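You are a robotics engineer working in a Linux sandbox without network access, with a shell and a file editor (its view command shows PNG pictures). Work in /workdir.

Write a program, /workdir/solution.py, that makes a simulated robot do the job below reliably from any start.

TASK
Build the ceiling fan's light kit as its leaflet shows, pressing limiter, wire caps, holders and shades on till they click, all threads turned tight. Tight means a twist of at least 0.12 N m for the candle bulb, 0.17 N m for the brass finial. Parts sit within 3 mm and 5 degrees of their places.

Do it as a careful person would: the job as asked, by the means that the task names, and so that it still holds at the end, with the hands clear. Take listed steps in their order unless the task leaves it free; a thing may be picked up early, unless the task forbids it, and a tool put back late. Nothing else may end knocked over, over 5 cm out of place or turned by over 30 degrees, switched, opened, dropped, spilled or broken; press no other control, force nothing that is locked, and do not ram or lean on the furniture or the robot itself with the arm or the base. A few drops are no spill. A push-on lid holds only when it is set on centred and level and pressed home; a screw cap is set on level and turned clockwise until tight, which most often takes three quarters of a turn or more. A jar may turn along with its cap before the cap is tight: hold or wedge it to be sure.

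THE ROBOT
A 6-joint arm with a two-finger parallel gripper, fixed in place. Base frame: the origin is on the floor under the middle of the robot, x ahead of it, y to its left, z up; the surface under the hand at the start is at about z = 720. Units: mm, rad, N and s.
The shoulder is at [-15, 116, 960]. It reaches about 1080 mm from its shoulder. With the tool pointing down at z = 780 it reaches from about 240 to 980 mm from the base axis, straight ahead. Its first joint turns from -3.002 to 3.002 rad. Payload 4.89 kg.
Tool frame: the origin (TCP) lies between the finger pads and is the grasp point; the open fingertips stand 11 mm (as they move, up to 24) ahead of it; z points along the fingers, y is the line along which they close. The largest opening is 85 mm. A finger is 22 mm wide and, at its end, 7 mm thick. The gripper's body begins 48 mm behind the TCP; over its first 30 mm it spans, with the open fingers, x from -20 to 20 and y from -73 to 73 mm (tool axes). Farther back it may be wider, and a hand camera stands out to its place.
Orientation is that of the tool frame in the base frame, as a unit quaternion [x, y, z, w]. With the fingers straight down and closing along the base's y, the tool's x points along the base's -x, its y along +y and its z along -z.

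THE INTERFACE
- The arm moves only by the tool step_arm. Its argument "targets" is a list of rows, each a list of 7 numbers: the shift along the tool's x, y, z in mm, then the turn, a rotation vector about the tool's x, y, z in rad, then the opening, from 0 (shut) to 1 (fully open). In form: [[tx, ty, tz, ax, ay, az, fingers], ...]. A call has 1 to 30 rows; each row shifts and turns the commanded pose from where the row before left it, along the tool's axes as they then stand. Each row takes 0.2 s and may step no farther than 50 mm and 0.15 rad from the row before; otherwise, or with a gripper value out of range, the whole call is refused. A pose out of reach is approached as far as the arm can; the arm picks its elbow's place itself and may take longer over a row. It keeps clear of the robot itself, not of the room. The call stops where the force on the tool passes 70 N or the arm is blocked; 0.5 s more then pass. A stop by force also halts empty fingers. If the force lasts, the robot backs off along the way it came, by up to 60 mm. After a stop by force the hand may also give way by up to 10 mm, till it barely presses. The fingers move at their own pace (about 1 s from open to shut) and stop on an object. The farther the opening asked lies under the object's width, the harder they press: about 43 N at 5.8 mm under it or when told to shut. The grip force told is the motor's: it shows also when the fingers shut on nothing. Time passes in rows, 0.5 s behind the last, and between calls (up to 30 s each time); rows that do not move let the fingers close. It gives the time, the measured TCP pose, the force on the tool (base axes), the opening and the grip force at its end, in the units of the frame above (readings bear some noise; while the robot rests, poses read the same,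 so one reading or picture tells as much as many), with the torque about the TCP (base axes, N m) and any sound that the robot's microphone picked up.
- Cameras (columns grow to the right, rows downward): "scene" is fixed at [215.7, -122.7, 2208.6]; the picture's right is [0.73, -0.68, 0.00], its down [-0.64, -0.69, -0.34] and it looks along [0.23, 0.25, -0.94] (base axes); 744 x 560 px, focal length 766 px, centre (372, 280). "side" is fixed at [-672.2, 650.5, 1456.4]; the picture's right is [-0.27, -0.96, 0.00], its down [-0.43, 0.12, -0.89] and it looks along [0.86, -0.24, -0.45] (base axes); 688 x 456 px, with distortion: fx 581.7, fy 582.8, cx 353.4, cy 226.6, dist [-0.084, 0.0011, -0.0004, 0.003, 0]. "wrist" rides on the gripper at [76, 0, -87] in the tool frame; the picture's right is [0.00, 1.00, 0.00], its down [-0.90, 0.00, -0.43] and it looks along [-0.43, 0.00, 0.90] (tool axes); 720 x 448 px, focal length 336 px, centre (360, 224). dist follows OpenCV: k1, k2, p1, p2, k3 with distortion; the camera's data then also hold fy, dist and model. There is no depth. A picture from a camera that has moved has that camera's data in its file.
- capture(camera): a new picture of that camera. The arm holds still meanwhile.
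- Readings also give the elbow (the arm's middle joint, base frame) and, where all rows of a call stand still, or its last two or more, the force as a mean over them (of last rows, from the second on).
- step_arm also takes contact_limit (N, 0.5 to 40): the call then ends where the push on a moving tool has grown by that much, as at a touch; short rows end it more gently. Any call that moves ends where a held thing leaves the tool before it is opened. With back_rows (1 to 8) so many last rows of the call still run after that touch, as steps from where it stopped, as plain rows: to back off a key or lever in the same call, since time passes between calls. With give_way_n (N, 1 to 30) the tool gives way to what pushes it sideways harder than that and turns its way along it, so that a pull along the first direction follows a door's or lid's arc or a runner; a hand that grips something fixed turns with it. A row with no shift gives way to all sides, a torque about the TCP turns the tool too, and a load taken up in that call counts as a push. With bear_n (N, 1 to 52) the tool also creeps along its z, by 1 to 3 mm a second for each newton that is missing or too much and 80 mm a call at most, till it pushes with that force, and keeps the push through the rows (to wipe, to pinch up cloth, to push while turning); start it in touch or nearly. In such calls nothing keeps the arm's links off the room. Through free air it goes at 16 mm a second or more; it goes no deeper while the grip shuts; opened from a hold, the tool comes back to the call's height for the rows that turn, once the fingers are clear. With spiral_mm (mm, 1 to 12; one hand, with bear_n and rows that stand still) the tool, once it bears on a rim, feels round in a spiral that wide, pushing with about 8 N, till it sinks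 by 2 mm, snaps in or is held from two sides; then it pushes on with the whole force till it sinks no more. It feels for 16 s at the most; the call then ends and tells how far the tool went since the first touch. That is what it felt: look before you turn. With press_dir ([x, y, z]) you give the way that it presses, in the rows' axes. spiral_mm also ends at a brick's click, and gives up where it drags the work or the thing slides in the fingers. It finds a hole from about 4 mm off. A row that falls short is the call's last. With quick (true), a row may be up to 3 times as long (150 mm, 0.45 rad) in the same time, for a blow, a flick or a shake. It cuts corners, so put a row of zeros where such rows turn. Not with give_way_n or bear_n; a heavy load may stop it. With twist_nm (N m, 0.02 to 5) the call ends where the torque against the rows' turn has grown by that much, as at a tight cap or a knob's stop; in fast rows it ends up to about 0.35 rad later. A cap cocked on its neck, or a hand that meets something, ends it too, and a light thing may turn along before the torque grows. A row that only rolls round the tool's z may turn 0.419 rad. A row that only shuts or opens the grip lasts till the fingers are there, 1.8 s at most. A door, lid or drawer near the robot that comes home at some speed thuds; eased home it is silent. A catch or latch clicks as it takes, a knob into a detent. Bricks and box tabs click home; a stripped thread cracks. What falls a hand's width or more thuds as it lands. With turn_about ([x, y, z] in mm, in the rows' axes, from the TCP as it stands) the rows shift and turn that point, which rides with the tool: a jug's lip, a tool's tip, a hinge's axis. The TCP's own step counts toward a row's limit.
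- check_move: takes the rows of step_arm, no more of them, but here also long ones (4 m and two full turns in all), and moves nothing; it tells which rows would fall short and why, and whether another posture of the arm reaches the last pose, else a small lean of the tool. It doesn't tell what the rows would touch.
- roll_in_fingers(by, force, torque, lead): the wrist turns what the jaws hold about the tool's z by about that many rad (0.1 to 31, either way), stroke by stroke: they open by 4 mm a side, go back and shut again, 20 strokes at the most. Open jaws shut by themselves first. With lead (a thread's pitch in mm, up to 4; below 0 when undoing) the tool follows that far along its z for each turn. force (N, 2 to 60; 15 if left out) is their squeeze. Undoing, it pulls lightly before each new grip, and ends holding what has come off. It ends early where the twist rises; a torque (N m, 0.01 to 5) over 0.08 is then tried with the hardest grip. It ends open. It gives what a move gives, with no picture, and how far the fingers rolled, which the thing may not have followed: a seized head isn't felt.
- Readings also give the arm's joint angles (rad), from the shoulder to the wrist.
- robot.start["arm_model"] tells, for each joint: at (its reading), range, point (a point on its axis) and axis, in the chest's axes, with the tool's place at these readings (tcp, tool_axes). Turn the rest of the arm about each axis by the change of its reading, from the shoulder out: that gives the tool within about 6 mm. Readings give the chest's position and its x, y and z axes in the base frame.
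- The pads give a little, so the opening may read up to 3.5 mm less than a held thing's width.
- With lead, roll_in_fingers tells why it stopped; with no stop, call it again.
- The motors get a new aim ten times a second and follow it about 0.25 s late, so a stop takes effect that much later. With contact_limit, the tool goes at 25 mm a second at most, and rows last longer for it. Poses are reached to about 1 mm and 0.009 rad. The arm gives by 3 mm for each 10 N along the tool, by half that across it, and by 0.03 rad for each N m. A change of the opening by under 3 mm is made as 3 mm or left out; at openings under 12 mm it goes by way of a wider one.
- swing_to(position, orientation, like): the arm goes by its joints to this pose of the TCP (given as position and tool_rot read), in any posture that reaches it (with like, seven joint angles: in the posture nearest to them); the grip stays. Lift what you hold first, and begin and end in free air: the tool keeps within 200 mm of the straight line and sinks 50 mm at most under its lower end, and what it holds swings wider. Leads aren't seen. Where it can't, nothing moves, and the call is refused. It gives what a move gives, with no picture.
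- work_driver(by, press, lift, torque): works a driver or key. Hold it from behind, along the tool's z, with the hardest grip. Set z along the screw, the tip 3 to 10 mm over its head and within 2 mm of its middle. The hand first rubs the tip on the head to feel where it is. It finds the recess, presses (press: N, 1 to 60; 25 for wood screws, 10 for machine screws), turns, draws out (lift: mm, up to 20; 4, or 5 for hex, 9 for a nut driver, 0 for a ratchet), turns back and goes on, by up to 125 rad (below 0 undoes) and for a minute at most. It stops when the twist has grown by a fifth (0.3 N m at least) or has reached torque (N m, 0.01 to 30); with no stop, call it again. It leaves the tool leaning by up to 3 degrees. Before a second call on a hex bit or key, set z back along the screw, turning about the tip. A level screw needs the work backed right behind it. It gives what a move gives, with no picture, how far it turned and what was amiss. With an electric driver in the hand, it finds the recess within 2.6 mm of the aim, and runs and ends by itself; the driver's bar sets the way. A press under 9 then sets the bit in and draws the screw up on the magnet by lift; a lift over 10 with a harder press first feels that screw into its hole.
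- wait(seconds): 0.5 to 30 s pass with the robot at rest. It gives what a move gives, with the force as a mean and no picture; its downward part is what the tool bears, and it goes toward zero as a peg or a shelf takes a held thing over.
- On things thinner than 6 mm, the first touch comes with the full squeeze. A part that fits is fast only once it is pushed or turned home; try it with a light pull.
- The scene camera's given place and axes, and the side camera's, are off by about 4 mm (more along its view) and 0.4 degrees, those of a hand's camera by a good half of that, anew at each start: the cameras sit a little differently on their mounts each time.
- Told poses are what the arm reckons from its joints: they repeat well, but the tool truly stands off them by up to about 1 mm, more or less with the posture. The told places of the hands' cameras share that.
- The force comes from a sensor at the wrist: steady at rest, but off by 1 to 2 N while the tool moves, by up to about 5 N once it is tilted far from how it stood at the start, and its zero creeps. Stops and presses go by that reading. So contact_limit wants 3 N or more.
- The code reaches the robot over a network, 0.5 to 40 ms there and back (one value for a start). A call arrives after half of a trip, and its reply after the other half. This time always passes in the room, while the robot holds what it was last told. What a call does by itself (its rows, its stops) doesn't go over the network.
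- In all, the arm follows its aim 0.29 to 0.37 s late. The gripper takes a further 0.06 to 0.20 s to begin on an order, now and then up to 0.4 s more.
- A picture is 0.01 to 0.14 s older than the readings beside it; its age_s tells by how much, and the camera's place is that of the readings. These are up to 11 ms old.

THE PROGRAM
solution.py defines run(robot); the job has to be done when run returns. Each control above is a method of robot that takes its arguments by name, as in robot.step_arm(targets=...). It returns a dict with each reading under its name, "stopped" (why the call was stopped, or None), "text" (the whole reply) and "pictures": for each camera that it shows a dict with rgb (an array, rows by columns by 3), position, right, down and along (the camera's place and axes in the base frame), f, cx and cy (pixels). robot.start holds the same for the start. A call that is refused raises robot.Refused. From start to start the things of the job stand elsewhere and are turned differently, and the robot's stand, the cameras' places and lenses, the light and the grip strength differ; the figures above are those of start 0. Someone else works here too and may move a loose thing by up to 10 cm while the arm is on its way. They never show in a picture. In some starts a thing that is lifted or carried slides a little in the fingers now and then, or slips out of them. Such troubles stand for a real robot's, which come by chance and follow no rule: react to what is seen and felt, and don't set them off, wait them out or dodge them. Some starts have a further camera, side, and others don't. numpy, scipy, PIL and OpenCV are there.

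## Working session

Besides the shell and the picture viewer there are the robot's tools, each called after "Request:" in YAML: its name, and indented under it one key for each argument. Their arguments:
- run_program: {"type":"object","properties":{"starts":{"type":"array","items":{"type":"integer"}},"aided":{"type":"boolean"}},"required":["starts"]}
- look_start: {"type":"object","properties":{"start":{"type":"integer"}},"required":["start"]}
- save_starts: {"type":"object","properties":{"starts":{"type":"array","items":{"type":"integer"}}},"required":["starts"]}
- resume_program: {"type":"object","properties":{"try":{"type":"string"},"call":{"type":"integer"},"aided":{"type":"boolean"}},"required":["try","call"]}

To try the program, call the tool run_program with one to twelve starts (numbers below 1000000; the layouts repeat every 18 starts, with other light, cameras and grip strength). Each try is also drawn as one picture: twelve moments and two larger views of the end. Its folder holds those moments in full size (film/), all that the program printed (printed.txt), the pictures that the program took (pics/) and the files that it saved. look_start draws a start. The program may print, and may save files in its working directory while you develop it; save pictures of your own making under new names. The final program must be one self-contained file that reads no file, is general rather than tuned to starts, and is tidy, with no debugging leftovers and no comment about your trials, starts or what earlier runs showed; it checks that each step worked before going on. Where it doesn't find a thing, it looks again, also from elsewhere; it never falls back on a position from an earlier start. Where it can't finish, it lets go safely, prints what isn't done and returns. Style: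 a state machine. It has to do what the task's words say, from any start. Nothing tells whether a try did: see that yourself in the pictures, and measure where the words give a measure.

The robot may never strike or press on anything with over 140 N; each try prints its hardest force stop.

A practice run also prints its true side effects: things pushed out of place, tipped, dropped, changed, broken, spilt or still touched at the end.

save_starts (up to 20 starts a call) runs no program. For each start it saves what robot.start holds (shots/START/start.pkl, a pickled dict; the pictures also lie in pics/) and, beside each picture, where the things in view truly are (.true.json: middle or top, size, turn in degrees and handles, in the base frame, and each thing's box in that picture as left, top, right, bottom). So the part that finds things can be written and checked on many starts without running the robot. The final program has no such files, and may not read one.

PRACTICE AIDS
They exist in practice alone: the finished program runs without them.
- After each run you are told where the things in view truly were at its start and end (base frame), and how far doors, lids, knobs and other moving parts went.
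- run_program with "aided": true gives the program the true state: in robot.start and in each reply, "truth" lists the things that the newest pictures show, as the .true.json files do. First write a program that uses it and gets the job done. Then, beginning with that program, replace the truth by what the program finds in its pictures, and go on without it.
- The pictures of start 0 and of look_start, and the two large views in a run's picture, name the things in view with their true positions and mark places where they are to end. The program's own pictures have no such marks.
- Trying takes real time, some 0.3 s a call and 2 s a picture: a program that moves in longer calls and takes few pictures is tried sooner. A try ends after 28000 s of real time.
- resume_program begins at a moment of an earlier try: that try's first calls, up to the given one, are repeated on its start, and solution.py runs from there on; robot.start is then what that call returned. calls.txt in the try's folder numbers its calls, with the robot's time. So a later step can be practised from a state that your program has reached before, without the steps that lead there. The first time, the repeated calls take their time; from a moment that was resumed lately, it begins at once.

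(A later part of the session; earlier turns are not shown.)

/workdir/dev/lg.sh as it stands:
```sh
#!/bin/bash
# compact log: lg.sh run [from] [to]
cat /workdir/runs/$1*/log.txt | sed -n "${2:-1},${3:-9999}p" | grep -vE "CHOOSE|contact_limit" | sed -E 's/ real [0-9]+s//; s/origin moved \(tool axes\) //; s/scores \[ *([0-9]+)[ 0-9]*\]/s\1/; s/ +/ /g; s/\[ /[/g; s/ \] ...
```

```bash
cd /workdir; cat src/50_planner.py src/60_operator.py
```

```text
# --------------------------------------------------------------------------------------------- planner

AMPLE = 6.0
PLAY, TIGHT_PLAY = 11.0, 5.0
BITE = 9.0
LEAD_IN, LIFT = 35.0, 25.0
MOVED_BY = 100.0


@dataclass(eq=False)
class Grasp:
    """The pose of the tool in the frame of a part, and the part's width between the pads. A tight grasp makes do with
    little room. With a push, which is a step along the tool's axes, the shut fingers only push the part."""
    tool: np.ndarray
    width: float
    cost: float = 0.0
    tight: bool = False
    push: np.ndarray = None

    @property
    def opening(self):
        return self.width and self.width + (TIGHT_PLAY if self.tight else PLAY)

    def load(self, kind):
        """Points all over the part, in the tool frame."""
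        return apply(inverse(self.tool), kind.outline)


def pointing_down(azimuth, lean=0.0, roll=0.0):
    """The tool with its camera towards the azimuth, leaning so that the camera rises, and rolled sideways."""
    return spin(heading(azimuth) * roll) @ axes(-UP, heading(azimuth)) @ spin(EY * lean)


def rim_grasps():
    """Pinches of a shade's wall, one finger inside and one outside."""
    for azimuth, side in itertools.product(all_round(24), (-1, 1)):
        rotation = pointing_down(azimuth - side * np.pi / 2, roll=-side * 24 * DEG)
        tips = heading(azimuth) * 39 + UP * SHADE.grip.place
        yield Grasp(frame(tips - rotation[:, 2] * tip_ahead(SHADE.grip.width), rotation), SHADE.grip.width)


def grasp_at(thing, width, place, rotation, cost, bite=BITE, aside=0.0):
    """The grasp round this place on the part's axis, raised as far as the table asks; None if that loses the part."""
    tips = apply(thing.rest, UP * place) + rotation @ (aside, 0, bite)
    lowest = tips[2] - 11 * abs(rotation[2, 0]) - ((width + PLAY) / 2 + 7) * abs(rotation[2, 1])
    rise = max(thing.kind.grip.floor - lowest, 0)
    across, _, deep = (aside, 0, bite) + rise * rotation[2]
    if abs(rotation[2, 1]) > 0.01 and rise > bite - 3.5 or (aside or bite < BITE) and (abs(across) > 9 or deep < 2):
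        return None
    tool = frame(tips + UP * rise - rotation[:, 2] * tip_ahead(width), rotation)
    return Grasp(inverse(thing.rest) @ tool, width, cost)


def final_grasps(thing):
    """Ways to take a part at which it can go to its seat."""
    grip = thing.kind.grip
    if thing.kind is SHADE:
        return list(rim_grasps())
    if thing.upright:
        return [grasp_at(thing, grip.width, grip.place, pointing_down(azimuth), 0)
                for azimuth in all_round(24 if thing.kind.round else 2)]
    return [grasp_at(thing, grip.width, grip.place, pointing_down(np.pi, lean * DEG), rank)
            for rank, lean in enumerate(grip.leans)]


def shifting_grasps(thing, bite=BITE, aside=0.0):
    """Ways to take a part so as to put it down elsewhere."""
    grip, leans = thing.kind.grip, np.array([0, 14, -14, 27, -27, 39, 50]) * DEG
    if thing.kind is SHADE:
        return list(rim_grasps())
    if not thing.kind.round:
        widths = 2 * thing.kind.pieces[0].shape.half
        ways = [(widths[1 - k % 2], grip.place, azimuth, 0, 0) for k, azimuth in enumerate(all_round(4))]
    elif thing.upright:
        ways = [(grip.width, grip.place, azimuth, 0, 0) for azimuth in all_round(24)]
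    else:
        ways = [(width, place, azimuth, roll * DEG, 1.5 * rank) for rank, (width, place, angle) in enumerate(grip.holds)
                for azimuth in all_round(2) + angle * DEG for roll in ([0] if angle else np.arange(-42, 43, 10.5))]
    return list(filter(None, (
        grasp_at(thing, width, place, pointing_down(azimuth, lean, roll), cost + 7 * abs(lean) + 12 * abs(roll), bite, aside)
        for width, place, azimuth, roll, cost in ways for lean in leans)))


def tight_grasps(thing):
    """Ways to take a part that is hemmed in: also with the edges or the very tips of the pads."""
    if thing.kind is SHADE:
        return []
    return [replace(grasp, cost=(grasp.cost + abs(aside) + BITE - bite) / 3, tight=True)
            for bite in (BITE, 3.5) for aside in (0, 7, -7) for grasp in shifting_grasps(thing, bite, aside)]


def pushes(thing, step):
    """Ways to push a part by this step, which is given in the frame of its place."""
    way, outline, fingers = unit(step), skin(thing.model, thing.kind.height / 6), finger_model(0)
    middle, backs = apply(thing.rest, thing.kind.middle), np.arange(-3, 70)
    for azimuth, lean, aside, low in itertools.product(
            all_round(8), (0, 25, 45, 60), (0, 7, -7, 13, -13), (2.5, 1.3 * middle[2])):
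        rotation = pointing_down(bearing(way) + azimuth, lean * DEG)
        corner = middle * (1, 1, 0) + np.cross(UP, way) * aside + UP * low
        tool = frame(corner - rotation @ (-11 * bool(lean), 0, tip_ahead(0)), rotation)
        points = apply(inverse(tool), outline + backs[:, None, None] * way)
        clear = (distances(fingers, points.reshape(-1, 3), 1) >= 1).reshape(len(backs), -1).all(1)
        if clear.any() and not clear[0]:
            tool = inverse(thing.rest) @ shifted(tool, -way * backs[clear.argmax()])
            yield Grasp(tool, 0, lean / 30 + abs(aside) / 4 + low / 5, True, step @ rotation)


class Planner:
    """Finds poses and paths at which the hand and the arm keep clear of the things as they are now known."""

    def __init__(self, world, start, *without):
        self.world, self.table, self.start = world, world.table, start
        self.joints = solve_arm([start])[0][0]
        self.pieces = [piece for thing in world.things if thing not in without for piece in thing.without(*without).pieces]
        self.zones = [] if world.all(LEAFLET) else [(self.table.pose[:2, 3], np.inf, self.table.height + 275)]
        for thing in world.things:
            if thing.kind is not LEAFLET:
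                box = np.concatenate([corners(piece) for piece in thing.pieces])
                radius = norm(box[:, :2] - thing.place[:2, 3]).max()
                self.zones.append((thing.place[:2, 3], radius + MOVED_BY, box[:, 2].max() + 15))

    def room(self, tools, opening, load=(), tight=False):
        """By how much the hand, its load and the arm keep more than their margins at these poses, up to AMPLE."""
        tools = np.asarray(tools)
        _, possible, balls, radii = solve_arm(tools)
        if not possible.all():
            return -np.inf
        hand, margins = hand_skin(round(opening))
        grounded = np.concatenate([hand[:, 2] > tip_ahead(opening) - 25, np.ones(len(load)), np.zeros(len(radii))])
        margins = np.concatenate([margins * (0.4 if tight else 1), np.full(len(load), 4.0), radii + 12])
        body = np.concatenate([hand, np.reshape(load, (-1, 3))])
        points = np.concatenate([body @ tools[:, :3, :3].transpose(0, 2, 1) + tools[:, None, :3, 3], balls], 1)
        x, y, z = np.moveaxis(apply(inverse(self.table.pose), points), 2, 0)
        bounds = np.minimum.reduce([self.table.half[0] + 30 - np.abs(x), self.table.half[1] - y, z + 50 * grounded])
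        gaps = distances(self.pieces, points.reshape(-1, 3), np.minimum(bounds, margins + AMPLE).ravel())
        return (gaps.reshape(bounds.shape) - margins).min()

    def rise_needed(self, tool, load=()):
        """How far the hand and its load must rise to pass over all things, even over one moved meanwhile."""
        points = apply(tool, np.concatenate([hand_skin(FULL_OPENING)[0][::3], np.reshape(load, (-1, 3))]))
        heights = np.full(len(points), self.table.height + 50)
        for centre, radius, top in self.zones:
            heights[(norm(points[:, :2] - centre) < radius) & (heights < top)] = top
        return (heights - points[:, 2]).max()

    def hover(self, tool, load=()):
        """The pose over this one from which the hand can travel."""
        for pull in (0, 20, 45, 80):
            pose = shifted(tool, -pull * outward(tool))
            pose = shifted(pose, UP * max(self.rise_needed(pose, load) + 3, 15))
            if solve_arm([pose])[1][0]:
                break
        return pose

    def way_out(self, tool, step, load=()):
        """From the tool's pose by this step, and on up to where the hand can travel."""
        near = shifted(tool, step)
        return between(tool, near, 12) + between(near, self.hover(near, load), 25)

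    def access(self, tool, grasp, kind, step=UP * LIFT):
        """The room for the hand to take or leave a part here: empty it goes along its fingers, loaded by this step."""
        room = self.room([tool], grasp.opening, (), grasp.tight)
        if room >= 0:
            room = min(room, self.room(self.way_out(tool, -tool[:3, 2] * LEAD_IN), grasp.opening, (), grasp.tight))
        if room >= 0:
            room = min(room, self.room(self.way_out(tool, step, grasp.load(kind)), grasp.width, (), grasp.tight))
        return room

    def first_step(self, tool, grasp, kind):
        """How a part so taken gets out into the open: straight up, or first back from under something; or None."""
        load, back = grasp.load(kind), -unit(tool[:3, 2] * (1, 1, 0))
        for step in (UP * LIFT, back * 30 + UP * 5, back * 60 + UP * 5):
            points = np.concatenate([apply(pose, load) for pose in self.way_out(tool, step, load)])
            if distances(self.pieces, points, 0).min() >= -1.5:
                return step
        return None

    def room_to_take(self, tool, grasp, kind):
        """The room for the hand to take a part at this pose, or to push it."""
        if self.room([tool], grasp.opening, (), grasp.tight) < -2:
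            return -np.inf
        step = self.first_step(tool, grasp, kind) if grasp.push is None else tool[:3, :3] @ grasp.push
        return -np.inf if step is None else self.access(tool, grasp, kind, step)

    def effort(self, tools):
        """How awkward each pose is for the arm: far from its present joint angles or near to their limits."""
        joints, possible, _, _ = solve_arm(tools)
        slack = np.minimum(joints - JOINT_LOW, JOINT_HIGH - joints)
        effort = 0.4 * np.abs(joints - self.joints)[:, 3:].sum(1) + 8 * np.maximum(0.3 - slack, 0).sum(1)
        return np.where(possible, effort, np.inf)

    @staticmethod
    def ranked(costs, room_of, most=1, least_room=0.0):
        """The indices of those options that have room, the best first; room is looked at only as far as needed."""
        merits = {}
        for index in np.argsort(costs, kind="stable"):
            if costs[index] == np.inf or sum(merit >= AMPLE - costs[index] for merit in merits.values()) >= most:
                break
            room = room_of(index)
            if room >= least_room:
                merits[index] = room - costs[index]
        return sorted(merits, key=merits.get, reverse=True)[:most]

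    def pick_pose(self, thing, grasp):
        return self.table.level(thing.place, thing.floor) @ thing.rest @ grasp.tool

    def picks(self, thing, options, most, least_room=0.0):
        """The best of these grasps at which the thing can be taken."""
        tools = [self.pick_pose(thing, grasp) for grasp in options]
        costs = self.effort(tools) + [grasp.cost for grasp in options]
        best = self.ranked(costs, lambda k: self.room_to_take(tools[k], options[k], thing.kind), most, least_room)
        return [options[k] for k in best]

    def seating(self, kind, grasp, place):
        """The best pose, in the fitter's frame, in which a part so grasped can come to rest on its seat, or None.
        The camera is to face the hub."""
        fitter = self.world.fitter.place
        poses = [yawed(turn, place + UP * kind.mount.rest) for turn in all_round(24 if kind.round else 2)]
        tools = np.array([fitter @ pose @ grasp.tool for pose in poses])
        costs = self.effort(tools) - 1.5 * tools[:, :3, 0] @ unit(fitter[:3, :3] @ place)
        best = self.ranked(costs, lambda k: self.access(tools[k], grasp, kind, UP * kind.mount.clear))
        return poses[best[0]] if best else None

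    def direct(self, thing, place, least_room):
        """A grasp at which the thing can go straight to its seat, or None."""
        return next((grasp for grasp in self.picks(thing, final_grasps(thing), 4, least_room)
                     if self.seating(thing.kind, grasp, place) is not None), None)

    def free_places(self, near):
        """Places on the table with room all round, within easy reach and not far from this point."""
        spots = self.table.grid(30).reshape(-1, 3)
        reach = norm(spots[:, :2] - SHOULDER[:2])
        spots = spots[(self.table.inset(spots) > 65) & (reach > 400) & (reach < 850)]
        gaps = np.min([distances(self.pieces, spots + UP * z, 110) for z in (10, 60, 100)], 0)
        merits = np.where(gaps > 50, gaps - 0.12 * norm(spots - near), -np.inf)
        for _ in range(16):
            spot = spots[merits.argmax()]
            if merits.max() > -np.inf:
                yield spot
            merits[norm(spots - spot) < 55] = -np.inf

    def parking(self, thing, grasp, handy):
        """The thing at a place where it can be put down at this grasp, or None; if handy, at a place from which it
        can be taken to its seat."""
        def room_for(trial):
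            room = self.access(trial.pose @ grasp.tool, grasp, thing.kind)
            if distances(self.pieces, apply(trial.pose, thing.kind.outline), 20).min() < 19:
                return -np.inf
            return room if room < 0 or not handy or self.picks(trial, final_grasps(trial)[:2], 1, 4) else -np.inf

        for spot in self.free_places(thing.middle):
            trials = [Thing(thing.kind, yawed(turn, spot), thing.rest) for turn in all_round(16)]
            costs = self.effort([trial.pose @ grasp.tool for trial in trials])
            best = self.ranked(costs, lambda k: room_for(trials[k]), least_room=3)
            if best:
                return trials[best[0]]
        return None

    def shifting(self, thing, handy=True, options=shifting_grasps):
        """A grasp at which the thing can go to a better place, or None."""
        return next((grasp for grasp in self.picks(thing, options(thing), 3)
                     if self.parking(thing, replace(grasp, tight=False), handy)), None)

    def pushing(self, thing):
        """A way to push the thing out to where it has more room, if possible not off its floor; or None."""
        def openness(step):
            way = np.concatenate([outline + step * share for share in np.linspace(0.2, 1, 7)])
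            if distances(self.pieces, way, 0).min() < -0.5 or self.table.inset(way).min() < 15:
                return -np.inf
            return distances(self.pieces, thing.middle + step + np.outer((10, 35, 60), UP), 60).mean()

        outline = skin(thing.pieces, thing.kind.height / 6) + UP * 2.5
        steps = [heading(turn) * length for turn in all_round(16) for length in (10, 22, 45)]
        steps = [step for step in steps if openness(step) > openness(np.zeros(3)) + 3]
        steps.sort(key=lambda step: (not self.world.bears(shifted(thing.place, 1.2 * step), thing.floor), -openness(step)))
< truncated lines 278-289 >
...      best = self.ranked(costs, room_of) or self.ranked(costs, room_of, least_room=-2.5)
        if not best:
            raise Setback("there is no room for the hand")
        return tools[best[0]]

    def lookout(self, target, distance, angles, mount, load):
        """The first free pose from which the camera sees the target at one of these angles (tilt, azimuth)."""
        for tilt, azimuth in angles:
            ray = -UP * np.cos(tilt) - heading(azimuth) * np.sin(tilt)
            camera = frame(target - ray * distance, axes(ray, np.cross(heading(azimuth), UP)) @ spin(-EX * 12 * DEG))
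            tool = camera @ inverse(mount)
            if self.rise_needed(tool, load) < 0 and self.room([tool], FULL_OPENING, load) >= AMPLE - 0.1:
                return tool
        return None

    def path(self, goal, opening, load=()):
        """Poses from the start to the goal: evenly in the joints, and lifted over all that is in the way; or None."""
        change = solve_arm([goal])[0][0] - self.joints
        count = int(max(np.abs(change).max() / 0.08, norm(difference(self.start, goal)[:3]) / 25)) + 2
        shares = np.arange(1, count + 1) / count
        arc = [tool_at(self.joints + change * share) for share in shares]
        bump = np.minimum(np.minimum(shares, 1 - shares) * 4, 1)
        for lift, pull in ((0, 0), (0, 60), (60, 30), (60, 120), (140, 80), (140, 200), (230, 200)):
            poses = [shifted(pose, (UP * lift - outward(pose) * pull) * share) for pose, share in zip(arc, bump)]
            rises = ndimage.maximum_filter1d([max(self.rise_needed(pose, load), 0) for pose in poses], 5)
            poses = [shifted(pose, UP * rise) for pose, rise in zip(poses, rises)]
            keys = [self.start, shifted(self.start, UP * rises[0])] + poses + [goal]
            poses = [pose for a, b in zip(keys, keys[1:]) if norm(difference(a, b)) > 1e-3 for pose in between(a, b, 35)]
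            if self.room(poses[1:] or [goal], opening, load) >= 0:
                return poses
        return None


def next_move(world, start, kind, place):
    """What to take next so that a part of this kind gets to this place on the fitter: the thing, the grasp, and where
    it goes ("seat", a "handy" place, or "aside" as it is in the way)."""
    parts = sorted((thing for thing in world.all(kind) if not thing.lost),
                   key=lambda thing: norm(thing.middle - world.fitter.middle))
    for goal, least_room in (("seat", 2.5), ("handy", 0), ("seat", 0)):
        for part in parts:
            planner = Planner(world, start, part)
            grasp = planner.direct(part, place, least_room) if goal == "seat" else planner.shifting(part)
            if grasp:
                return part, grasp, goal
    for part in parts:
        others = [thing for thing in world.things if thing.kind.grip and thing is not part and not thing.lost]
        others = sorted(others, key=lambda thing: norm(thing.middle - part.middle))[:4]
        for count in range(1, len(others) + 1):
            if Planner(world, start, part, *others[:count]).shifting(part):
                for other in reversed(others[:count]):
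                    grasp = Planner(world, start, other).shifting(other, handy=False)
                    if grasp:
                        return other, grasp, "aside"
    for part in parts:
        planner = Planner(world, start, part)
        grasp = planner.shifting(part, False, tight_grasps) or planner.pushing(part)
        if grasp:
            return part, grasp, "handy"
    raise Setback(f"no {kind.name} can be taken")


# -------------------------------------------------------------------------------------------- operator

GRIPPED = (0.3, 0.3, 0.3, 0.008, 0.005, 0.015)
SLID = (0.3, 0.5, 3, 0.03, 0.005, 0.015)
SWUNG = (1, 0.3, 3, 0.01, 0.04, 0.03)
PINCHED = (3, 1.5, 3, 0.06, 0.08, 0.05)
ON_SEAT = (0.5, 0.5, 2, 0.03, 0.03, 0.1)
PRESS_FORCES = (24, 32, 39, 45, 50)
SEAT_SEARCH = ((0, 0), (2.6, 0), (-2.6, 0), (5.2, 0), (-5.2, 0), (0, 1.8), (0, -1.8))


class Operator:
    """Looks, moves, and handles parts; every move is checked, and raises a Setback if it did not work."""

    def __init__(self, robot):
        self.robot, self.arm, self.calibration = robot, Arm(robot), Calibration()
        self.calibration.note(self.arm.pose, robot.start["pictures"]["wrist"])
        self.world = World(Table(View(robot.start["pictures"]["scene"])))
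        self.grasp = self.taken = self.dropped = None

    def planner(self, *without):
        return Planner(self.world, self.arm.aim, *without)

    @property
    def load(self):
        return self.grasp.load(self.world.held.kind) if self.world.held else ()

    # ---- looking

    def picture(self):
        picture = self.robot.capture(camera="wrist")["pictures"]["wrist"]
        self.calibration.note(self.arm.pose, picture)
        view = View(picture, self.calibration, self.arm.opening)
        if self.world.held:
            self.measure_grasp(view)
            view.hand += placed(self.world.held.kind.pieces, view.tool @ inverse(self.grasp.tool))
        return view

    def look(self, wanted=None):
        return self.world.review(self.picture(), wanted)

    def look_at_fitter(self):
        patch = self.look(self.world.fitter)
        if self.world.fitter.lost:
            raise Setback("the fitter is not where it was")
        return patch

    def measure_grasp(self, view):
        """Finds how the part sits between the fingers: as it was taken, unless the picture shows that it has slid.
        The camera cannot tell whether a part that it sees from the side has swung."""
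        part, tool = self.world.held, view.tool
        pieces = placed(part.kind.pieces, inverse(self.taken.tool))
        down = unit(-tool[2, :3] * (1, 0, 1))
        along = tool[:3, :3] @ axes(down, np.cross(EY, down))
        pads = placed(finger_model(self.arm.opening - 2.5), tool)
        firm, loose = (PINCHED, PINCHED) if part.kind is SHADE else (GRIPPED, SWUNG if part.upright else SLID)
        still = fit_pose([view], pieces, tool, firm, pads, (3, 2, 1.5, 1.5), along)
        starts = [tool @ frame(down * slide, spin(EY * swing))
                  for slide in (0, 4, 8) for swing in ((0, -0.15, 0.15) if part.upright else (0,))]
        slid = max((fit_pose([view], pieces, start, loose, pads, along=along) for start in starts), key=score_of)
        points = self.taken.load(part.kind)
        pixels = norm(view.project(apply(slid.pose, points)) - view.project(apply(tool, points))).mean()
        best = slid if slid.score > max(still.score + 0.15, 0.45) and slid.count > 20 and pixels > 4 else still
        if best.score > LEAST_SCORE:
            self.grasp = Grasp(self.taken.tool @ inverse(best.pose) @ tool, self.taken.width)
        if best is slid:
            self.taken = self.grasp

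    def go_to_look(self, target, distance, angles):
        """Takes the camera to where it sees the target; tells whether it can get to such a place."""
        tool = self.planner().lookout(target, distance, angles, self.calibration.mount, self.load)
        return tool is not None and self.try_travel(tool)

    # ---- moving

    def move(self, poses, rest=0, **options):
        """Follows the poses, and tells whether they were cut short by a touch."""
        stopped = self.arm.follow(poses, rest, **options)
        if self.world.held:
            if stopped:
                self.arm.follow([], rest=3)
            if self.arm.opening < max(self.grasp.width - 6, self.grasp.width / 3):
                self.give_up_load()
                raise Setback("the part slipped out of the fingers")
        return bool(stopped)

    def give_up_load(self):
        part = self.dropped = self.world.held
        self.world.held = None
        part.place, part.floor, part.lost = self.world.table.level(self.arm.pose), 0.0, True
        self.world.things.append(part)

    def run_through(self, poses, rest=1):
        def astray():
            return norm(difference(self.arm.pose, poses[-1])[:3]) > 4

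        stopped = poses and self.move(poses, rest)
        if poses and not stopped and astray():
            stopped = self.move(between(self.arm.aim, poses[-1], 10), rest=3)
        if poses and (stopped or astray()):
            raise Setback("the arm did not get where it was sent")

    def try_travel(self, goal):
        """Goes to the goal over all that is in the way; tells whether there is a path to it."""
        if not self.world.held:
            self.arm.width = FULL_OPENING
        path = self.planner().path(goal, self.grasp.width if self.world.held else FULL_OPENING, self.load)
        self.run_through(path)
        return path is not None

    def travel(self, goal):
        if not self.try_travel(goal):
            raise Setback("no free path was found")

    def creep(self, goal):
        """Goes straight to the goal, feeling for anything in the way."""
        if self.move(between(self.arm.aim, goal, 10, 0.05), rest=1, contact_limit=6):
            raise Setback("something is in the way of the hand")

    def feel(self, goal, step=1.5):
        """Goes slowly towards the goal until it touches. Returns how far short of it the tool stays."""
        way = unit(goal[:3, 3] - self.arm.aim[:3, 3])
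        slow = shifted(goal, -way * min(14, norm(difference(self.arm.aim, goal)[:3])))
        self.move(between(self.arm.aim, slow, 3) + between(slow, goal, step), contact_limit=4)
        return way @ (goal[:3, 3] - self.arm.pose[:3, 3])

    def leave(self, step):
        """Goes by this step, and on up to where the hand can travel."""
        poses = self.planner().way_out(self.arm.aim, step, self.load)
        if self.move(poses, rest=1):
            self.run_through(self.planner().way_out(self.arm.aim, step / 4, self.load))

    def bear_down(self, force):
        """Pushes down with this force. Returns the pose that the tool comes to."""
        down = -self.arm.pose[2, :3]
        self.move([], rest=5, bear_n=force, press_dir=[float(value) for value in down])
        self.arm.aim = shifted(self.arm.pose, -UP * force * (0.15 + 0.15 * down[2] ** 2))
        return self.arm.pose

    def ease_off(self):
        """Stays where the tool is, but without pushing."""
        self.move(between(self.arm.aim, self.arm.pose, 5))

    # ---- handling

    def close_in(self, part, grasp):
        """Goes from just before the grasp to the grasp. Returns the pose that it aimed at."""
        tool = self.planner().pick_pose(part, grasp)
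        self.arm.go(shifted(tool, -tool[:3, 2] * LEAD_IN))
        if self.feel(tool, step=2.5) > 3.5:
            raise Setback(f"the fingers met something over the {part.kind.name}")
        if self.arm.reading["stopped"]:
            self.arm.go(shifted(self.arm.aim, UP * 1.2))
        return tool

    def push_out(self, part, grasp):
        step = self.close_in(part, grasp)[:3, :3] @ grasp.push
        self.feel(shifted(self.arm.aim, step))
        part.place, part.lost = shifted(part.place, step), True
        self.leave(UP * LIFT)

    def take(self, part, grasp):
        """Grips the part and lifts it."""
        tool = self.close_in(part, grasp)
        self.arm.grip(0)
        if not max(grasp.width - 4.5, grasp.width / 2) < self.arm.opening < grasp.width + 3:
            self.arm.grip(grasp.opening)
            raise Setback(f"the fingers did not close on the {part.kind.name}")
        miss = difference(np.eye(4), inverse(tool) @ self.arm.pose) * (1, 0, 1, 0, 1, 0)
        self.grasp = self.taken = Grasp(grasp.tool @ nudged(np.eye(4), miss), grasp.width)
        self.world.things.remove(part)
        self.world.held = part
        step = self.planner().first_step(tool, grasp, part.kind)
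        self.leave(UP * LIFT if step is None else step)

    def sink(self, at_rest, mount):
        """Lowers the part until it is borne. Returns how far over this pose the tool then is."""
        for _ in range(3):
            height = self.feel(shifted(at_rest, -UP * 7)) - 7
            if not mount.binds <= height < mount.entry - mount.rest + 4:
                break
            sunk = height - (self.bear_down(11)[2, 3] - at_rest[2, 3])
            self.ease_off()
            if sunk < 2.5:
                return height - sunk
        return height

    def lower(self, at_rest, mount):
        """Lowers the part into its seat, to this pose of the tool. Where it meets the rim, it is lifted and tried a
        little to the side. Tells whether it went in."""
        across, depth = at_rest[:3, 1], mount.entry - mount.rest
        for x, y in (shift for shift in SEAT_SEARCH if norm(shift) < mount.feels):
            goal = shifted(at_rest, np.cross(across, UP) * x + across * y)
            if x or y:
                self.run_through([shifted(self.arm.aim, UP * 4), shifted(goal, UP * (depth + 4))])
            height = self.sink(goal, mount)
            if height < mount.binds:
                return height > -5
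            if abs(height - depth) > 4:
                break
        return False

    def release(self):
        self.world.held = None
        self.arm.grip(self.grasp.opening)
        self.leave(-self.arm.aim[:3, 2] * LEAD_IN)

    def press(self, clicks, lowest):
        """Pushes down harder and harder until there have been more than so many clicks, but not on below this height
        of the tool. Tells whether there were."""
        for force in PRESS_FORCES:
            if self.arm.clicks <= clicks and self.arm.pose[2, 3] > lowest:
                self.bear_down(force)
        self.ease_off()
        return self.arm.clicks > clicks

    def run_in(self, thread, turns):
        """Screws the part between the fingers on until it bears, and tells whether it did within so many turns."""
        left = 2 * np.pi * turns
        while left > 0.5:
            reading = self.robot.roll_in_fingers(by=min(left, 4 * np.pi), force=15, torque=0.08, lead=thread.pitch)
            self.arm.take(reading, True)
            self.arm.width = self.arm.opening
            if "twist" in (reading["stopped"] or ""):
                return True
            left -= max(abs(reading["fingers rolled"]), 1.0)
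        return False

    def tighten(self, thread):
        """Turns on in small steps until the twist is well over what is asked, and tells whether it got there. The hand
        bears down meanwhile, so that the fitter does not turn along."""
        zero, twists = self.robot.wait(seconds=0.5)["wrist_torque"][2], [0.0]
        self.arm.grip(0)
        self.bear_down(15)
        for _ in range(22):
            self.move([self.arm.aim @ yawed(0.03)])
            twists.append((self.arm.reading["wrist_torque"][2] - zero) / thread.torque)
            if min(twists[-2:]) > 1.45 or min(twists[-5:]) > 1.25 or sum(twist > 1 for twist in twists) > 11:
                break
        self.ease_off()
        return sorted(twists)[-2] > 1.15
```

```bash
cd /workdir; W=200 dev/lg.sh 044_start9 | grep -nE "DROP|TIGHT|FELL|PUSH|Setback|slipped|STATE|choose" | tail -50; wc -l runs/044_start9/log.txt
```

```text
11:c48 p20 DROP limiter foot [368.5 792.1 31.9] from seat 603
12:c49 p20 !! limiter: the part slipped out of the fingers
40:c87 p28 DROP wire cap foot [360.8 675.3 129.7] from seat 459
43:c89 p28 !! wire cap: the part slipped out of the fingers
55:c102 p32 DROP wire cap foot [358.3 796.1 49.8] from seat 563
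56:c103 p32 !! wire cap: the part slipped out of the fingers
207 runs/044_start9/log.txt
```

```bash
cd /workdir; cat src/40_world.py src/25_kit.py; cat dev/slip.py
```

```text
# ----------------------------------------------------------------------------------------------- world

ON_TABLE = (8, 8, 0.7, 0.008, 0.008, 0.3)
RAISED_FLOORS = (73.5, 20.0, 3.5)
LEAST_SCORE, SURE_SCORE, MOST_LEAD, LEAST_SHARE = 0.34, 0.55, 0.2, 0.6


@dataclass(eq=False)
class Thing:
    """A thing in one of its rests, at a place on the table or on a floor so far over it. The places of parts mounted on
    it are in its frame. Its lead says how much better this rest has matched the pictures so far than any other."""
    kind: Kind
    place: np.ndarray
    rest: np.ndarray = field(default_factory=frame)
    parts: list = field(default_factory=list)
    floor: float = 0.0
    seen_from: float = np.inf
    lead: float = 0.0
    lost: bool = False

    @property
    def pose(self):
        return self.place @ self.rest

    @property
    def model(self):
        return placed(self.kind.pieces, self.rest) + [piece for part in self.parts for piece in part.pieces]

    @property
    def pieces(self):
        return placed(self.model, self.place)

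    @property
    def middle(self):
        return apply(self.pose, self.kind.middle)

    @property
    def upright(self):
        return self.rest[2, 2] > 0.9

    def without(self, *parts):
        return replace(self, parts=[part for part in self.parts if part not in parts])

    def variants(self):
        """The thing at this place in all its rests and ways round."""
        ways = [(turn, rest) for rest in self.kind.rests
                for turn in all_round(1 if self.kind.round and abs(rest[2, 2]) > 0.9 else self.kind.ways)]
        return [replace(self, place=self.place @ yawed(turn), rest=rest, lead=self.lead * (rest is self.rest))
                for turn, rest in ways]

    def exposure(self, view, screens):
        """The share of it that is neither hidden nor out of the picture."""
        return view.shows(apply(self.pose, self.kind.outline), screens).mean()

    def remoteness(self, view):
        """Grows with the error that a measurement from this view may have."""
        ray = view.eye - self.middle
        return ray @ ray / max(ray[2], 1)


class World:
    """What is known of the table and the things on it."""

    def __init__(self, table):
        self.table = table
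        self.things = []
        self.held = None

    def all(self, kind):
        return [thing for thing in self.things if thing.kind is kind]

    @property
    def fitter(self):
        return self.all(FITTER)[0]

    def screens(self, *without):
        return [piece for thing in self.things if not thing.lost and thing not in without for piece in thing.pieces]

    def missing(self, kind):
        """How many of this kind are nowhere known."""
        known = [thing for thing in self.things if not thing.lost] + [part for thing in self.things for part in thing.parts]
        return kind.count - sum(thing.kind is kind for thing in known + [self.held] * bool(self.held))

    def bears(self, place, floor):
        """Whether there is something to lie on at this place and floor."""
        tops = [piece for thing in self.things if thing.floor < floor and not thing.lost for piece in thing.pieces]
        return not floor or distances(tops, self.table.level(place, floor)[None, :3, 3], 9)[0] < 2

    def measure(self, guesses, patches, screens, thorough=False):
        """The best of these guesses at a thing, fitted to the views, or None if they bear none out."""
        def fitted(guess, shift=0.0):
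            place = shifted(self.table.level(guess.place, guess.floor), shift)
            return fit_pose(views, guess.model, place, ON_TABLE, screens), guess

        views = [patch.view for patch in patches]
        tries = [fitted(guess) for guess in guesses]
        if thorough and max(fit.score for fit, _ in tries) < SURE_SCORE:
            tries += [fitted(guesses[0], 4 * heading(turn)) for turn in all_round(6)]
        merits = {pair: pair[0].score + pair[1].lead + 0.03 * (pair is tries[0]) for pair in tries}
        fit, guess = best = max(tries, key=merits.get)
        rivals = [merits[pair] for pair in tries if pair[1].rest is not guess.rest]
        lead = min(merits[best] - max(rivals), MOST_LEAD) if rivals else guess.lead
        found = replace(guess, place=fit.pose, seen_from=min(map(guess.remoteness, views)), lead=lead, lost=False)
        if fit.score > LEAST_SCORE and fit.count > 12:
            share = np.mean([patch.share(found.kind.colour, found.pieces, screens) for patch in patches])
            if share > (LEAST_SHARE if fit.score < SURE_SCORE else LEAST_SHARE / 2):
                return found
        return None

    def guesses(self, kind, patches, floor):
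        """Groups of guesses at things of this kind, the likeliest first."""
        parts = [part for thing in self.all(kind) for part in thing.parts]
        places = likely_places(kind, Thing(kind, frame(), parts=parts).model, patches, self.table, floor)
        places = [place for place in places if self.bears(place, floor)][:max(self.missing(kind), 0) + 2]
        groups = [Thing(kind, place, parts=parts, floor=floor).variants() for place in places]
        if kind is BULB:
            groups += [[Thing(kind, rack.place @ frame(hole), IN_RACK)] for rack in self.all(RACK) for hole in RACK_HOLES]
        return groups

    def search(self, kinds, patches, settled=(), most_views=3, floor=0.0):
        """Looks for things in what the known ones do not account for. A raised floor is the top of a known thing, so
        there only the mounted parts are left out."""
        settled = list(settled)
        for patch in patches:
            patch.free = patch.steep.copy()
            patch.account_for(self.fitter.pieces[len(FITTER.pieces):] if floor else self.screens())
        for kind in kinds:
            if not any(patch.strange(kind.colour) for patch in patches):
                continue
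            for group in self.guesses(kind, patches, floor):
                screens = self.screens()
                merit = {patch: group[0].exposure(patch.view, screens) ** 2 / group[0].remoteness(patch.view)
                         for patch in patches}
                best = sorted(patches, key=merit.get, reverse=True)[:most_views]
                best = [patch for patch in best if merit[patch] > 0.4 * merit[best[0]]]
                found = best and group[0].exposure(best[0].view, screens) > 0.55 and self.measure(group, best, screens)
                if found and self.adopt(found, settled):
                    for patch in patches:
                        patch.account_for(found.pieces)

    def search_again(self, kinds, patches):
        """Looks for what is missing; the parts with a colour of their own also on top of other things."""
        self.search([kind for kind in kinds if self.missing(kind) > 0], patches)
        for kind, floor in itertools.product((LIMITER, CAP, FINIAL), RAISED_FLOORS):
            if kind in kinds and self.missing(kind) > 0:
                self.search([kind], patches, floor=floor)

    def adopt(self, found, settled):
        """Takes a find into the world, in the place of a lost thing if there is one. A find that is one too many casts
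        doubt on itself and on those near by that are not among the settled ones."""
        def away(thing):
            return norm(thing.middle - found.middle)

        others = self.all(found.kind)
        around = self.screens(*self.all(RACK)) if found.rest is IN_RACK else self.screens()
        if any(away(thing) < 10 for thing in others if not thing.lost) \
                or distances(around, apply(found.pose, found.kind.outline), 0).min() < -4:
            return False
        lost = [thing for thing in others if thing.lost]
        if self.missing(found.kind) <= 0:
            doubted = [thing for thing in others if thing not in settled and away(thing) < 160]
            for thing in doubted + [found]:
                thing.lost = True
            self.things += [found] * bool(doubted and found.kind.grip)
            return False
        if lost:
            thing = min(lost, key=away)
            vars(thing).update(vars(found))
        else:
            thing = found
            self.things.append(thing)
        settled.append(thing)
        return True

    def review(self, view, wanted=None):
        """Checks the things that a view shows, and follows those that were moved. The wanted one is measured anew."""
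        patch, settled = Patches(view, self.table), []
        for thing in self.things:
            screens = self.screens(thing)
            if thing.lost or thing.exposure(view, screens) < (0.2 if thing is wanted else 0.7):
                continue
            if thing is not wanted and thing.remoteness(view) > 650:
                continue
            doubts = thing.variants() if thing is wanted and thing.kind.grip and thing.seen_from > 260 else []
            found = self.measure([thing] + doubts, [patch], screens, thorough=thing is wanted)
            thing.lost = not found
            if found:
                settled.append(thing)
                if thing is wanted or found.seen_from < thing.seen_from or norm(found.middle - thing.middle) > 4:
                    vars(thing).update(vars(found))
        self.search([kind for kind in SEARCH_ORDER if kind.grip or self.missing(kind)], [patch], settled)
        return patch


# --------------------------------------------------------------------------------------------- the kit

def turned(profile, *creases):
    return [Piece(Lathe(profile, creases))]


def lying(tilt, middle, height):
    """The pose of a part on its side, whose axis passes over the origin at this height."""
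    rotation = spin(EY * tilt * DEG)
    return frame(UP * height - rotation[:, 2] * middle, rotation)


SOCKETS = [np.array([x, y, 0.0]) for x, y in ((79.2, 79.2), (-79.2, 79.2), (-79.2, -79.2), (79.2, -79.2))]
POSTS = [np.array([-20.0, y, 0.0]) for y in (-19, 19)]
RACK_HOLES = [EX * x for x in (-81, -27, 27, 81)]


def fitter_model():
    base = Lathe([(0, 0), (78, 0), (78, 9), (70, 24), (55, 37), (38, 45), (38, 66), (0, 66)])
    pieces = [Piece(base, traced=False)]
    pieces += turned([(0, 70.5), (49.4, 70.5), (49.4, 73.5), (0, 73.5)], 2)
    pieces += turned([(0, 73.5), (4, 73.5), (4, 141.5), (3, 142.5), (0, 142.5)])
    for corner, opposite in (((13, -15), (15.1, 15)), ((34.9, -15), (37, 15)),
                             ((15.1, -15), (34.9, -12.9)), ((15.1, 12.9), (34.9, 15))):
        pieces.append(Piece(Box((*corner, 73.5), (*opposite, 79.3))))
    post = turned([(0, 73.5), (5.9, 73.5), (5.9, 75.3), (2.2, 75.3), (2.2, 86.5), (0, 86.5)], 2)
    socket = turned([(0, 62.5), (19, 62.5), (19, 65.5), (10.86, 65.5), (10.86, 95.7), (9.6, 97.7), (7.65, 97.7),
                     (7.65, 82), (0, 82)], 2, 3, 6)
    for place in POSTS:
        pieces += placed(post, frame(place))
    for place in SOCKETS:
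        pieces += placed(socket, frame(place))
        course = [unit(place) * r + UP * z for r, z in ((38, 56), (62, 56), (88, 34), (108, 38), (112, 62))]
        pieces += [beam(a, b, 12, 11, np.cross(UP, place)) for a, b in zip(course, course[1:])]
    return pieces


def rack_model():
    hole = turned([(6.6, 20), (6.6, 19.9), (6.7, 19.9), (6.7, 20), (6.6, 20)], 0)
    return [Piece(Box((-105, -24, 0), (105, 24, 20)))] + [placed(hole, frame(place))[0] for place in RACK_HOLES]


def leaflet_model():
    return [Piece(Box((-210, -1, 0), (210, 1, 297)), frame((0, -92, 3), spin(-EX * 32 * DEG))),
            untraced((-210, -95, 0), (210, 95, 3)), untraced((-170, 25, 0), (170, 45, 170))]


@dataclass
class Grip:
    """How a part is taken: its width, the place on its axis, and the least height of the pads over the table. A part
    on its side goes straight to its seat at one of the leans; to be shifted, it is taken by one of the holds
    (width, place, angle between the pads and its axis)."""
    width: float
    place: float
    floor: float
    leans: tuple = ()
    holds: tuple = ()


@dataclass
class Mount:
    """Where a part goes on the fitter, and its heights there: as it enters, as it comes to rest, and when home. It is
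    brought to somewhat over its entry, may bind somewhat over its rest, and may feel so far round for its way in."""
    places: list
    entry: float
    rest: float
    home: float
    over: float = 8.0
    binds: float = 3.5
    feels: float = 5.5

    @property
    def clear(self):
        """How far over its rest the part is clear of the fitter."""
        return self.entry + self.over - self.rest


@dataclass
class Snap:
    """A part that is pressed on: the opening and the height on the part at which the fingertips press, whether it
    can be pressed while it is held, how far the fingertips keep off its middle, away from the hub, and the radius
    at which it is pushed level if it hangs askew."""
    opening: float
    top: float
    held: bool
    aside: float = 0.0
    rim: float = 0.0


@dataclass
class Thread:
    """A part that is screwed on, with the height on the part down to which the fingers take it."""
    pitch: float
    torque: float
    tips: float


@dataclass(eq=False)
class Kind:
    """A kind of thing. It is sought by its colour and its outline over one level, turned in so many steps; each find
    is then tried in all its rests and so many ways round."""
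    name: str
    pieces: list
    colour: str
    level: float
    steps: int = 1
    ways: int = 1
    rests: tuple = (np.eye(4),)
    grip: Grip = None
    mount: Mount = None
    fixing: object = None

    def __post_init__(self):
        box = np.concatenate([corners(piece) for piece in self.pieces])
        self.middle, self.height = (box.min(0) + box.max(0)) / 2, box[:, 2].max()
        self.outline = skin(self.pieces, np.ptp(box, axis=0).max() / 8)
        self.count = len(self.mount.places) if self.mount else 1
        self.round = len(self.pieces) == 1 and isinstance(self.pieces[0].shape, Lathe)


LEAFLET = Kind("leaflet", leaflet_model(), "pale", 2, steps=72, ways=2)
FITTER = Kind("fitter", fitter_model(), "pale", 64, steps=60, ways=4)
RACK = Kind("rack", rack_model(), "wood", 15, steps=48)
LIMITER = Kind(
    "limiter", [Piece(Box((-8.85, -11.8, 0.9), (8.85, 11.8, 19.85)))], "blue", 10, ways=7,
    grip=Grip(24, 15, 9), mount=Mount([EX * 25], 79.3, 75, 73.5, binds=2.1, feels=3),
    fixing=Snap(0, 20, True, aside=3.5))
CAP = Kind(
    "wire cap", turned([(0, 11), (3.8, 11), (3.8, 0), (7.4, 0), (5.9, 21.6), (0, 21.6)], 2, 3, 4),
    "orange", 7, ways=10, rests=(lying(96.3, 11, 6.9), np.eye(4)),
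    grip=Grip(14, 16.5, 1.5, (52, 44, 36), ((14.5, 11, 0), (22.3, 11, 90), (14, 18, 0), (14.8, 3, 0))),
    mount=Mount(POSTS, 86.5, 77, 75.3, feels=3), fixing=Snap(0, 22, False, aside=1.5))
COVER = Kind(
    "cover", turned([(47, 0), (41, 32), (12, 44), (12, 54), (4.67, 54), (4.67, 43), (39, 30), (44.5, 0), (47, 0)],
                    0, 1, 3, 4), "pale", 28,
    grip=Grip(24, 49, 44.8), mount=Mount([np.zeros(3)], 99.5, 73.5, 73.5, over=47))
FINIAL = Kind(
    "finial", turned([(0, 15), (5.2, 15), (5.2, 0), (8.2, 0), (12.05, 2.83), (12.05, 18.07), (5.8, 21.54), (8.3, 28.15),
                      (3.1, 34.7), (0, 34.7)], 2, 4, 5, 7, 8),
    "brass", 12, ways=10, rests=(lying(90, 14, 12), np.eye(4)),
    grip=Grip(24, 15, 2.5, (52, 44, 35, 26), ((24, 13, 0), (34.5, 17.2, 90), (24, 20, 0), (24, 5, 0))),
    mount=Mount([np.zeros(3)], 142.5, 135.5, 127.5), fixing=Thread(1.25, 0.17, 4.5))
HOLDER = Kind(
    "holder", turned([(11.57, 0), (29.5, 0), (29.05, 20), (27.3, 20), (27.3, 4), (11.57, 4), (11.57, 0)], 1, 2, 3, 5),
    "pale", 16,
    grip=Grip(58.5, 12, 3), mount=Mount(SOCKETS, 97.7, 67, 65.5, binds=18), fixing=Snap(23.6, 4, True, rim=27))
BULB = Kind(
    "bulb", turned([(0, -2.5), (5.35, 0), (5.35, 18.95), (6.7, 18.95), (11.2, 26), (15.6, 34.6), (16.7, 39), (17.4, 46.4),
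                    (16.4, 58.4), (11.85, 74.6), (5.9, 87.5), (2, 92.4), (0, 92.4)]),
    "pale", 17, steps=24, ways=2, rests=(lying(94.9, 46.4, 17.1),),
    grip=Grip(34.5, 46.4, 2.5, (44, 52, 35, 26), ((34.5, 46.4, 0), (10.6, 6, 0))),
    mount=Mount(SOCKETS, 99, 90.3, 82.8), fixing=Thread(2.5, 0.12, 35.7))
SHADE = Kind(
    "shade", turned([(20.7, 0), (24.6, 0), (24.6, 12), (26, 19), (36, 36.6), (39, 48), (47, 89), (54, 96), (49.85, 96),
                     (43, 89), (35, 48), (32, 37.5), (22, 19.5), (20.7, 12), (20.7, 0)], 0, 1, 7, 8), "pale", 92,
    grip=Grip(6, 70, 0), mount=Mount(SOCKETS, 85.5, 71, 69.5, over=95, binds=19), fixing=Snap(85, 94.7, False))

SEARCH_ORDER = (LEAFLET, FITTER, SHADE, RACK, COVER, HOLDER, BULB, FINIAL, CAP, LIMITER)
BUILD_ORDER = (LIMITER, CAP, COVER, FINIAL, HOLDER, BULB, SHADE)
IN_RACK = frame(UP * 5.5)


# -------------------------------------------------------------------------------------------- the hand

def finger_model(opening):
    """The fingers and the palm in the tool frame."""
    tip, half = tip_ahead(opening), opening / 2
    knuckle = (0, 55 + opening * 0.1, -63 - opening * 0.28)
    finger = [untraced((-11.5, half + 0.3, tip - 39), (11.5, half + 8, tip + 0.5)),
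              untraced((-9, half + 6, tip - 40), (9, half + 14, tip - 5)),
              beam((0, half + 6, tip - 30), (0, half + 22, tip - 56), 22, 30),
              beam((0, half + 6, tip - 37), (0, 13, -78), 17, 40),
              beam((0, half + 25, tip - 48), knuckle, 18, 30)]
    return finger + placed(finger, yawed(np.pi)) + [untraced((-21, -35, -80), (21, 35, -47))]


HAND_BODY = [untraced((62, -13, -112), (92, 13, -82)), beam((35, 0, -122), (68, 0, -105), 26, 12),
             untraced((-54, -22, -117), (-30, 22, -81)), untraced((-32, -45, -100), (32, 45, -78)),
             *turned([(0, -160), (38, -160), (38, -95), (0, -95)])]


@functools.lru_cache(maxsize=None)
def hand_skin(opening):
    """Points all over the hand, and the margin that each keeps from other things."""
    points = np.concatenate([skin(finger_model(opening), 9), skin(HAND_BODY, 15)])
    return points, 0.5 + 0.05 * norm(points - UP * tip_ahead(opening))
LIMIT=5000; MAXSET=8
TN['limiter']='wattage limiter'
_follow=Arm.follow
def _slip_follow(arm,poses,rest=0,**o):
    j=CUR['job']; poses=list(poses)
    rng=CUR.setdefault('rng',np.random.default_rng(int(arm.robot.start['pictures']['wrist']['rgb'].sum())))
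    if j and j.world.held and j.world.held.kind in DROPS and len(poses)>3 and o.get('contact_limit')!=4 and getattr(j.seat,'drops',0)<PER_SEAT and rng.random()<CHANCE:
        j.seat.drops=getattr(j.seat,'drops',0)+1; k=rng.integers(1,len(poses)-1); real=arm.robot
        class R:
            n=0
            def step_arm(s,targets,**kw):
                for row in targets:
                    if k<=s.n<k+3: row[6]=min((j.grasp.width+5)/85,1)
                    s.n+=1
                return real.step_arm(targets=targets,**kw)
        P=poses[k]@inverse(j.grasp.tool); log('   DROP',j.world.held.kind.name,'foot',P[:3,3]-UP*720,'from seat',round(norm((P[:3,3]-apply(j.world.fitter.place,j.seat.place))[:2])))
        arm.robot=R()
        try: return _follow(arm,poses,rest+9,**o)
        finally: arm.robot=real
    return _follow(arm,poses,rest,**o)
Arm.follow=_slip_follow
_sv=Job.survey
def _survey(j):
    r=_sv(j); j.seats=[s for s in j.seats if s.kind in KEEP]; return r
Job.survey=_survey
wrap(Job,'fell_on_seat',after=lambda j,r,b,*a:r and log('   FELL ON SEAT',j.seat.part.place[2,3],norm(j.seat.slant)/DEG))
wrap(Job,'choose',after=lambda j,r,b:r.__name__=='fetch' and (j.grasp.tight or j.part.floor) and log('   TIGHT',j.grasp.push,j.part.floor))
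```

```bash
cd /workdir; W=220 dev/lg.sh 044_start9 52 110
```

```text
c89 p28 SEARCH wire cap
c91 p29 other wire cap moved [287.8 709.3 727.6] [283.3 683.4 727.6] score 0.61 n79
c91 p29 plan wire cap [683.9 443.9 728.] handy w 14 lean 14
c91 p29 FETCH wire cap
c93 p30 saw wire cap [0.3 0.1 -0.3 -0.1 0.2 -0.8] score 0.62 n45 te [-0.2 1. -0.7] tilt 96/96
c96 p31 saw wire cap [-0.1 0.1 0.2 0. 0 0.9] score 0.59 n79 te [-0.1 0.9 -0.9] tilt 96/96
c98 p31 feel short 0.1 F [0.1, -0.2, 0.6]
c100 p31 CARRY wire cap
c100 p31 PARK wire cap
c102 p31 in hand: [-0.2 -0.3 -0.1 0.2 0 -0.5] still 0.93 slid 0.93 50 te [0.1 0.2 0.7] tilt 96/96
c102 p32 DROP wire cap foot [358.3 796.1 49.8] from seat 563
c103 p32 !! wire cap: the part slipped out of the fingers
c103 p32 RECOVER wire cap
c104 p32 SEARCH wire cap
c106 p33 other wire cap moved [371.4 790.6 727.6] [287.2 841.6 731.5] score 0.59 n79
c106 p33 plan wire cap [287.2 841.6 731.5] seat w 14 lean 0
c106 p33 FETCH wire cap
c108 p34 saw wire cap LOST score 0.36 n56 
c108 p34 SEARCH wire cap
c110 p35 other wire cap moved [287.2 841.6 731.5] [290.4 839.4 731.5] score 0.36 n56
c110 p35 plan wire cap [290.4 839.4 731.5] seat w 14 lean 0
c110 p35 FETCH wire cap
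c112 p36 saw wire cap [-0.4 1.9 0. 0. 0.1 -4.5] score 0.38 n57 
c115 p37 saw wire cap LOST score 0.34 n63 
c115 p37 SEARCH wire cap
c117 p38 other wire cap moved [290. 841.3 731.5] [289.9 840.2 731.5] score 0.34 n63
c117 p38 plan wire cap [289.9 840.2 731.5] seat w 14 lean 0
c117 p38 FETCH wire cap
c119 p39 saw wire cap [-1.7 0.6 0. 0. 0 -51.6] score 0.37 n56 
c119 p39 plan wire cap [282.9 683.5 727.7] handy w 14 lean 0
c119 p39 FETCH wire cap
c121 p40 saw wire cap [-0.4 -0.1 0.1 0 0 0.5] score 0.73 n43 
c124 p41 saw wire cap [0.1 0.1 0.2 0 0 0.1] score 0.69 n62 
c126 p41 feel short 0.1 F [0.1, -0.5, 0.4]
c128 p41 CARRY wire cap
c128 p41 PARK wire cap
c131 p41 in hand: [-0.1 0 -0.1 0. -0.1 0] still 0.69 slid 0.68 39 
c131 p42 other wire cap LOST [290.2 843.1 727.5] [290.2 843.1 727.5] score 0.35 n39
c133 p42 feel short 2.0 F [-0.7, -0.6, 3.0]
c135 p42 SEARCH wire cap
c138 p43 other wire cap moved [290.2 843.1 727.5] [290.3 840.8 731.5] score 0.35 n39
c138 p43 plan wire cap [283.9 706.6 727.6] seat w 14 lean 44
c138 p43 FETCH wire cap
c140 p44 saw wire cap [0. 0. 0.1 0. 0 -0.1] score 0.78 n39 
c143 p45 saw wire cap [0.4 0 0.3 0. -0.1 -0.7] score 0.70 n62 
c143 p45 other wire cap LOST [290.3 840.8 731.5] [290.3 840.8 731.5] score 0.29 n49
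c145 p45 feel short -0.4 F [-0.7, 1.6, 0.5]
c147 p45 CARRY wire cap
c150 p45 in hand: [0.4 0 0.2 0. 0.1 0.] still 0.83 slid 0.91 14 
```

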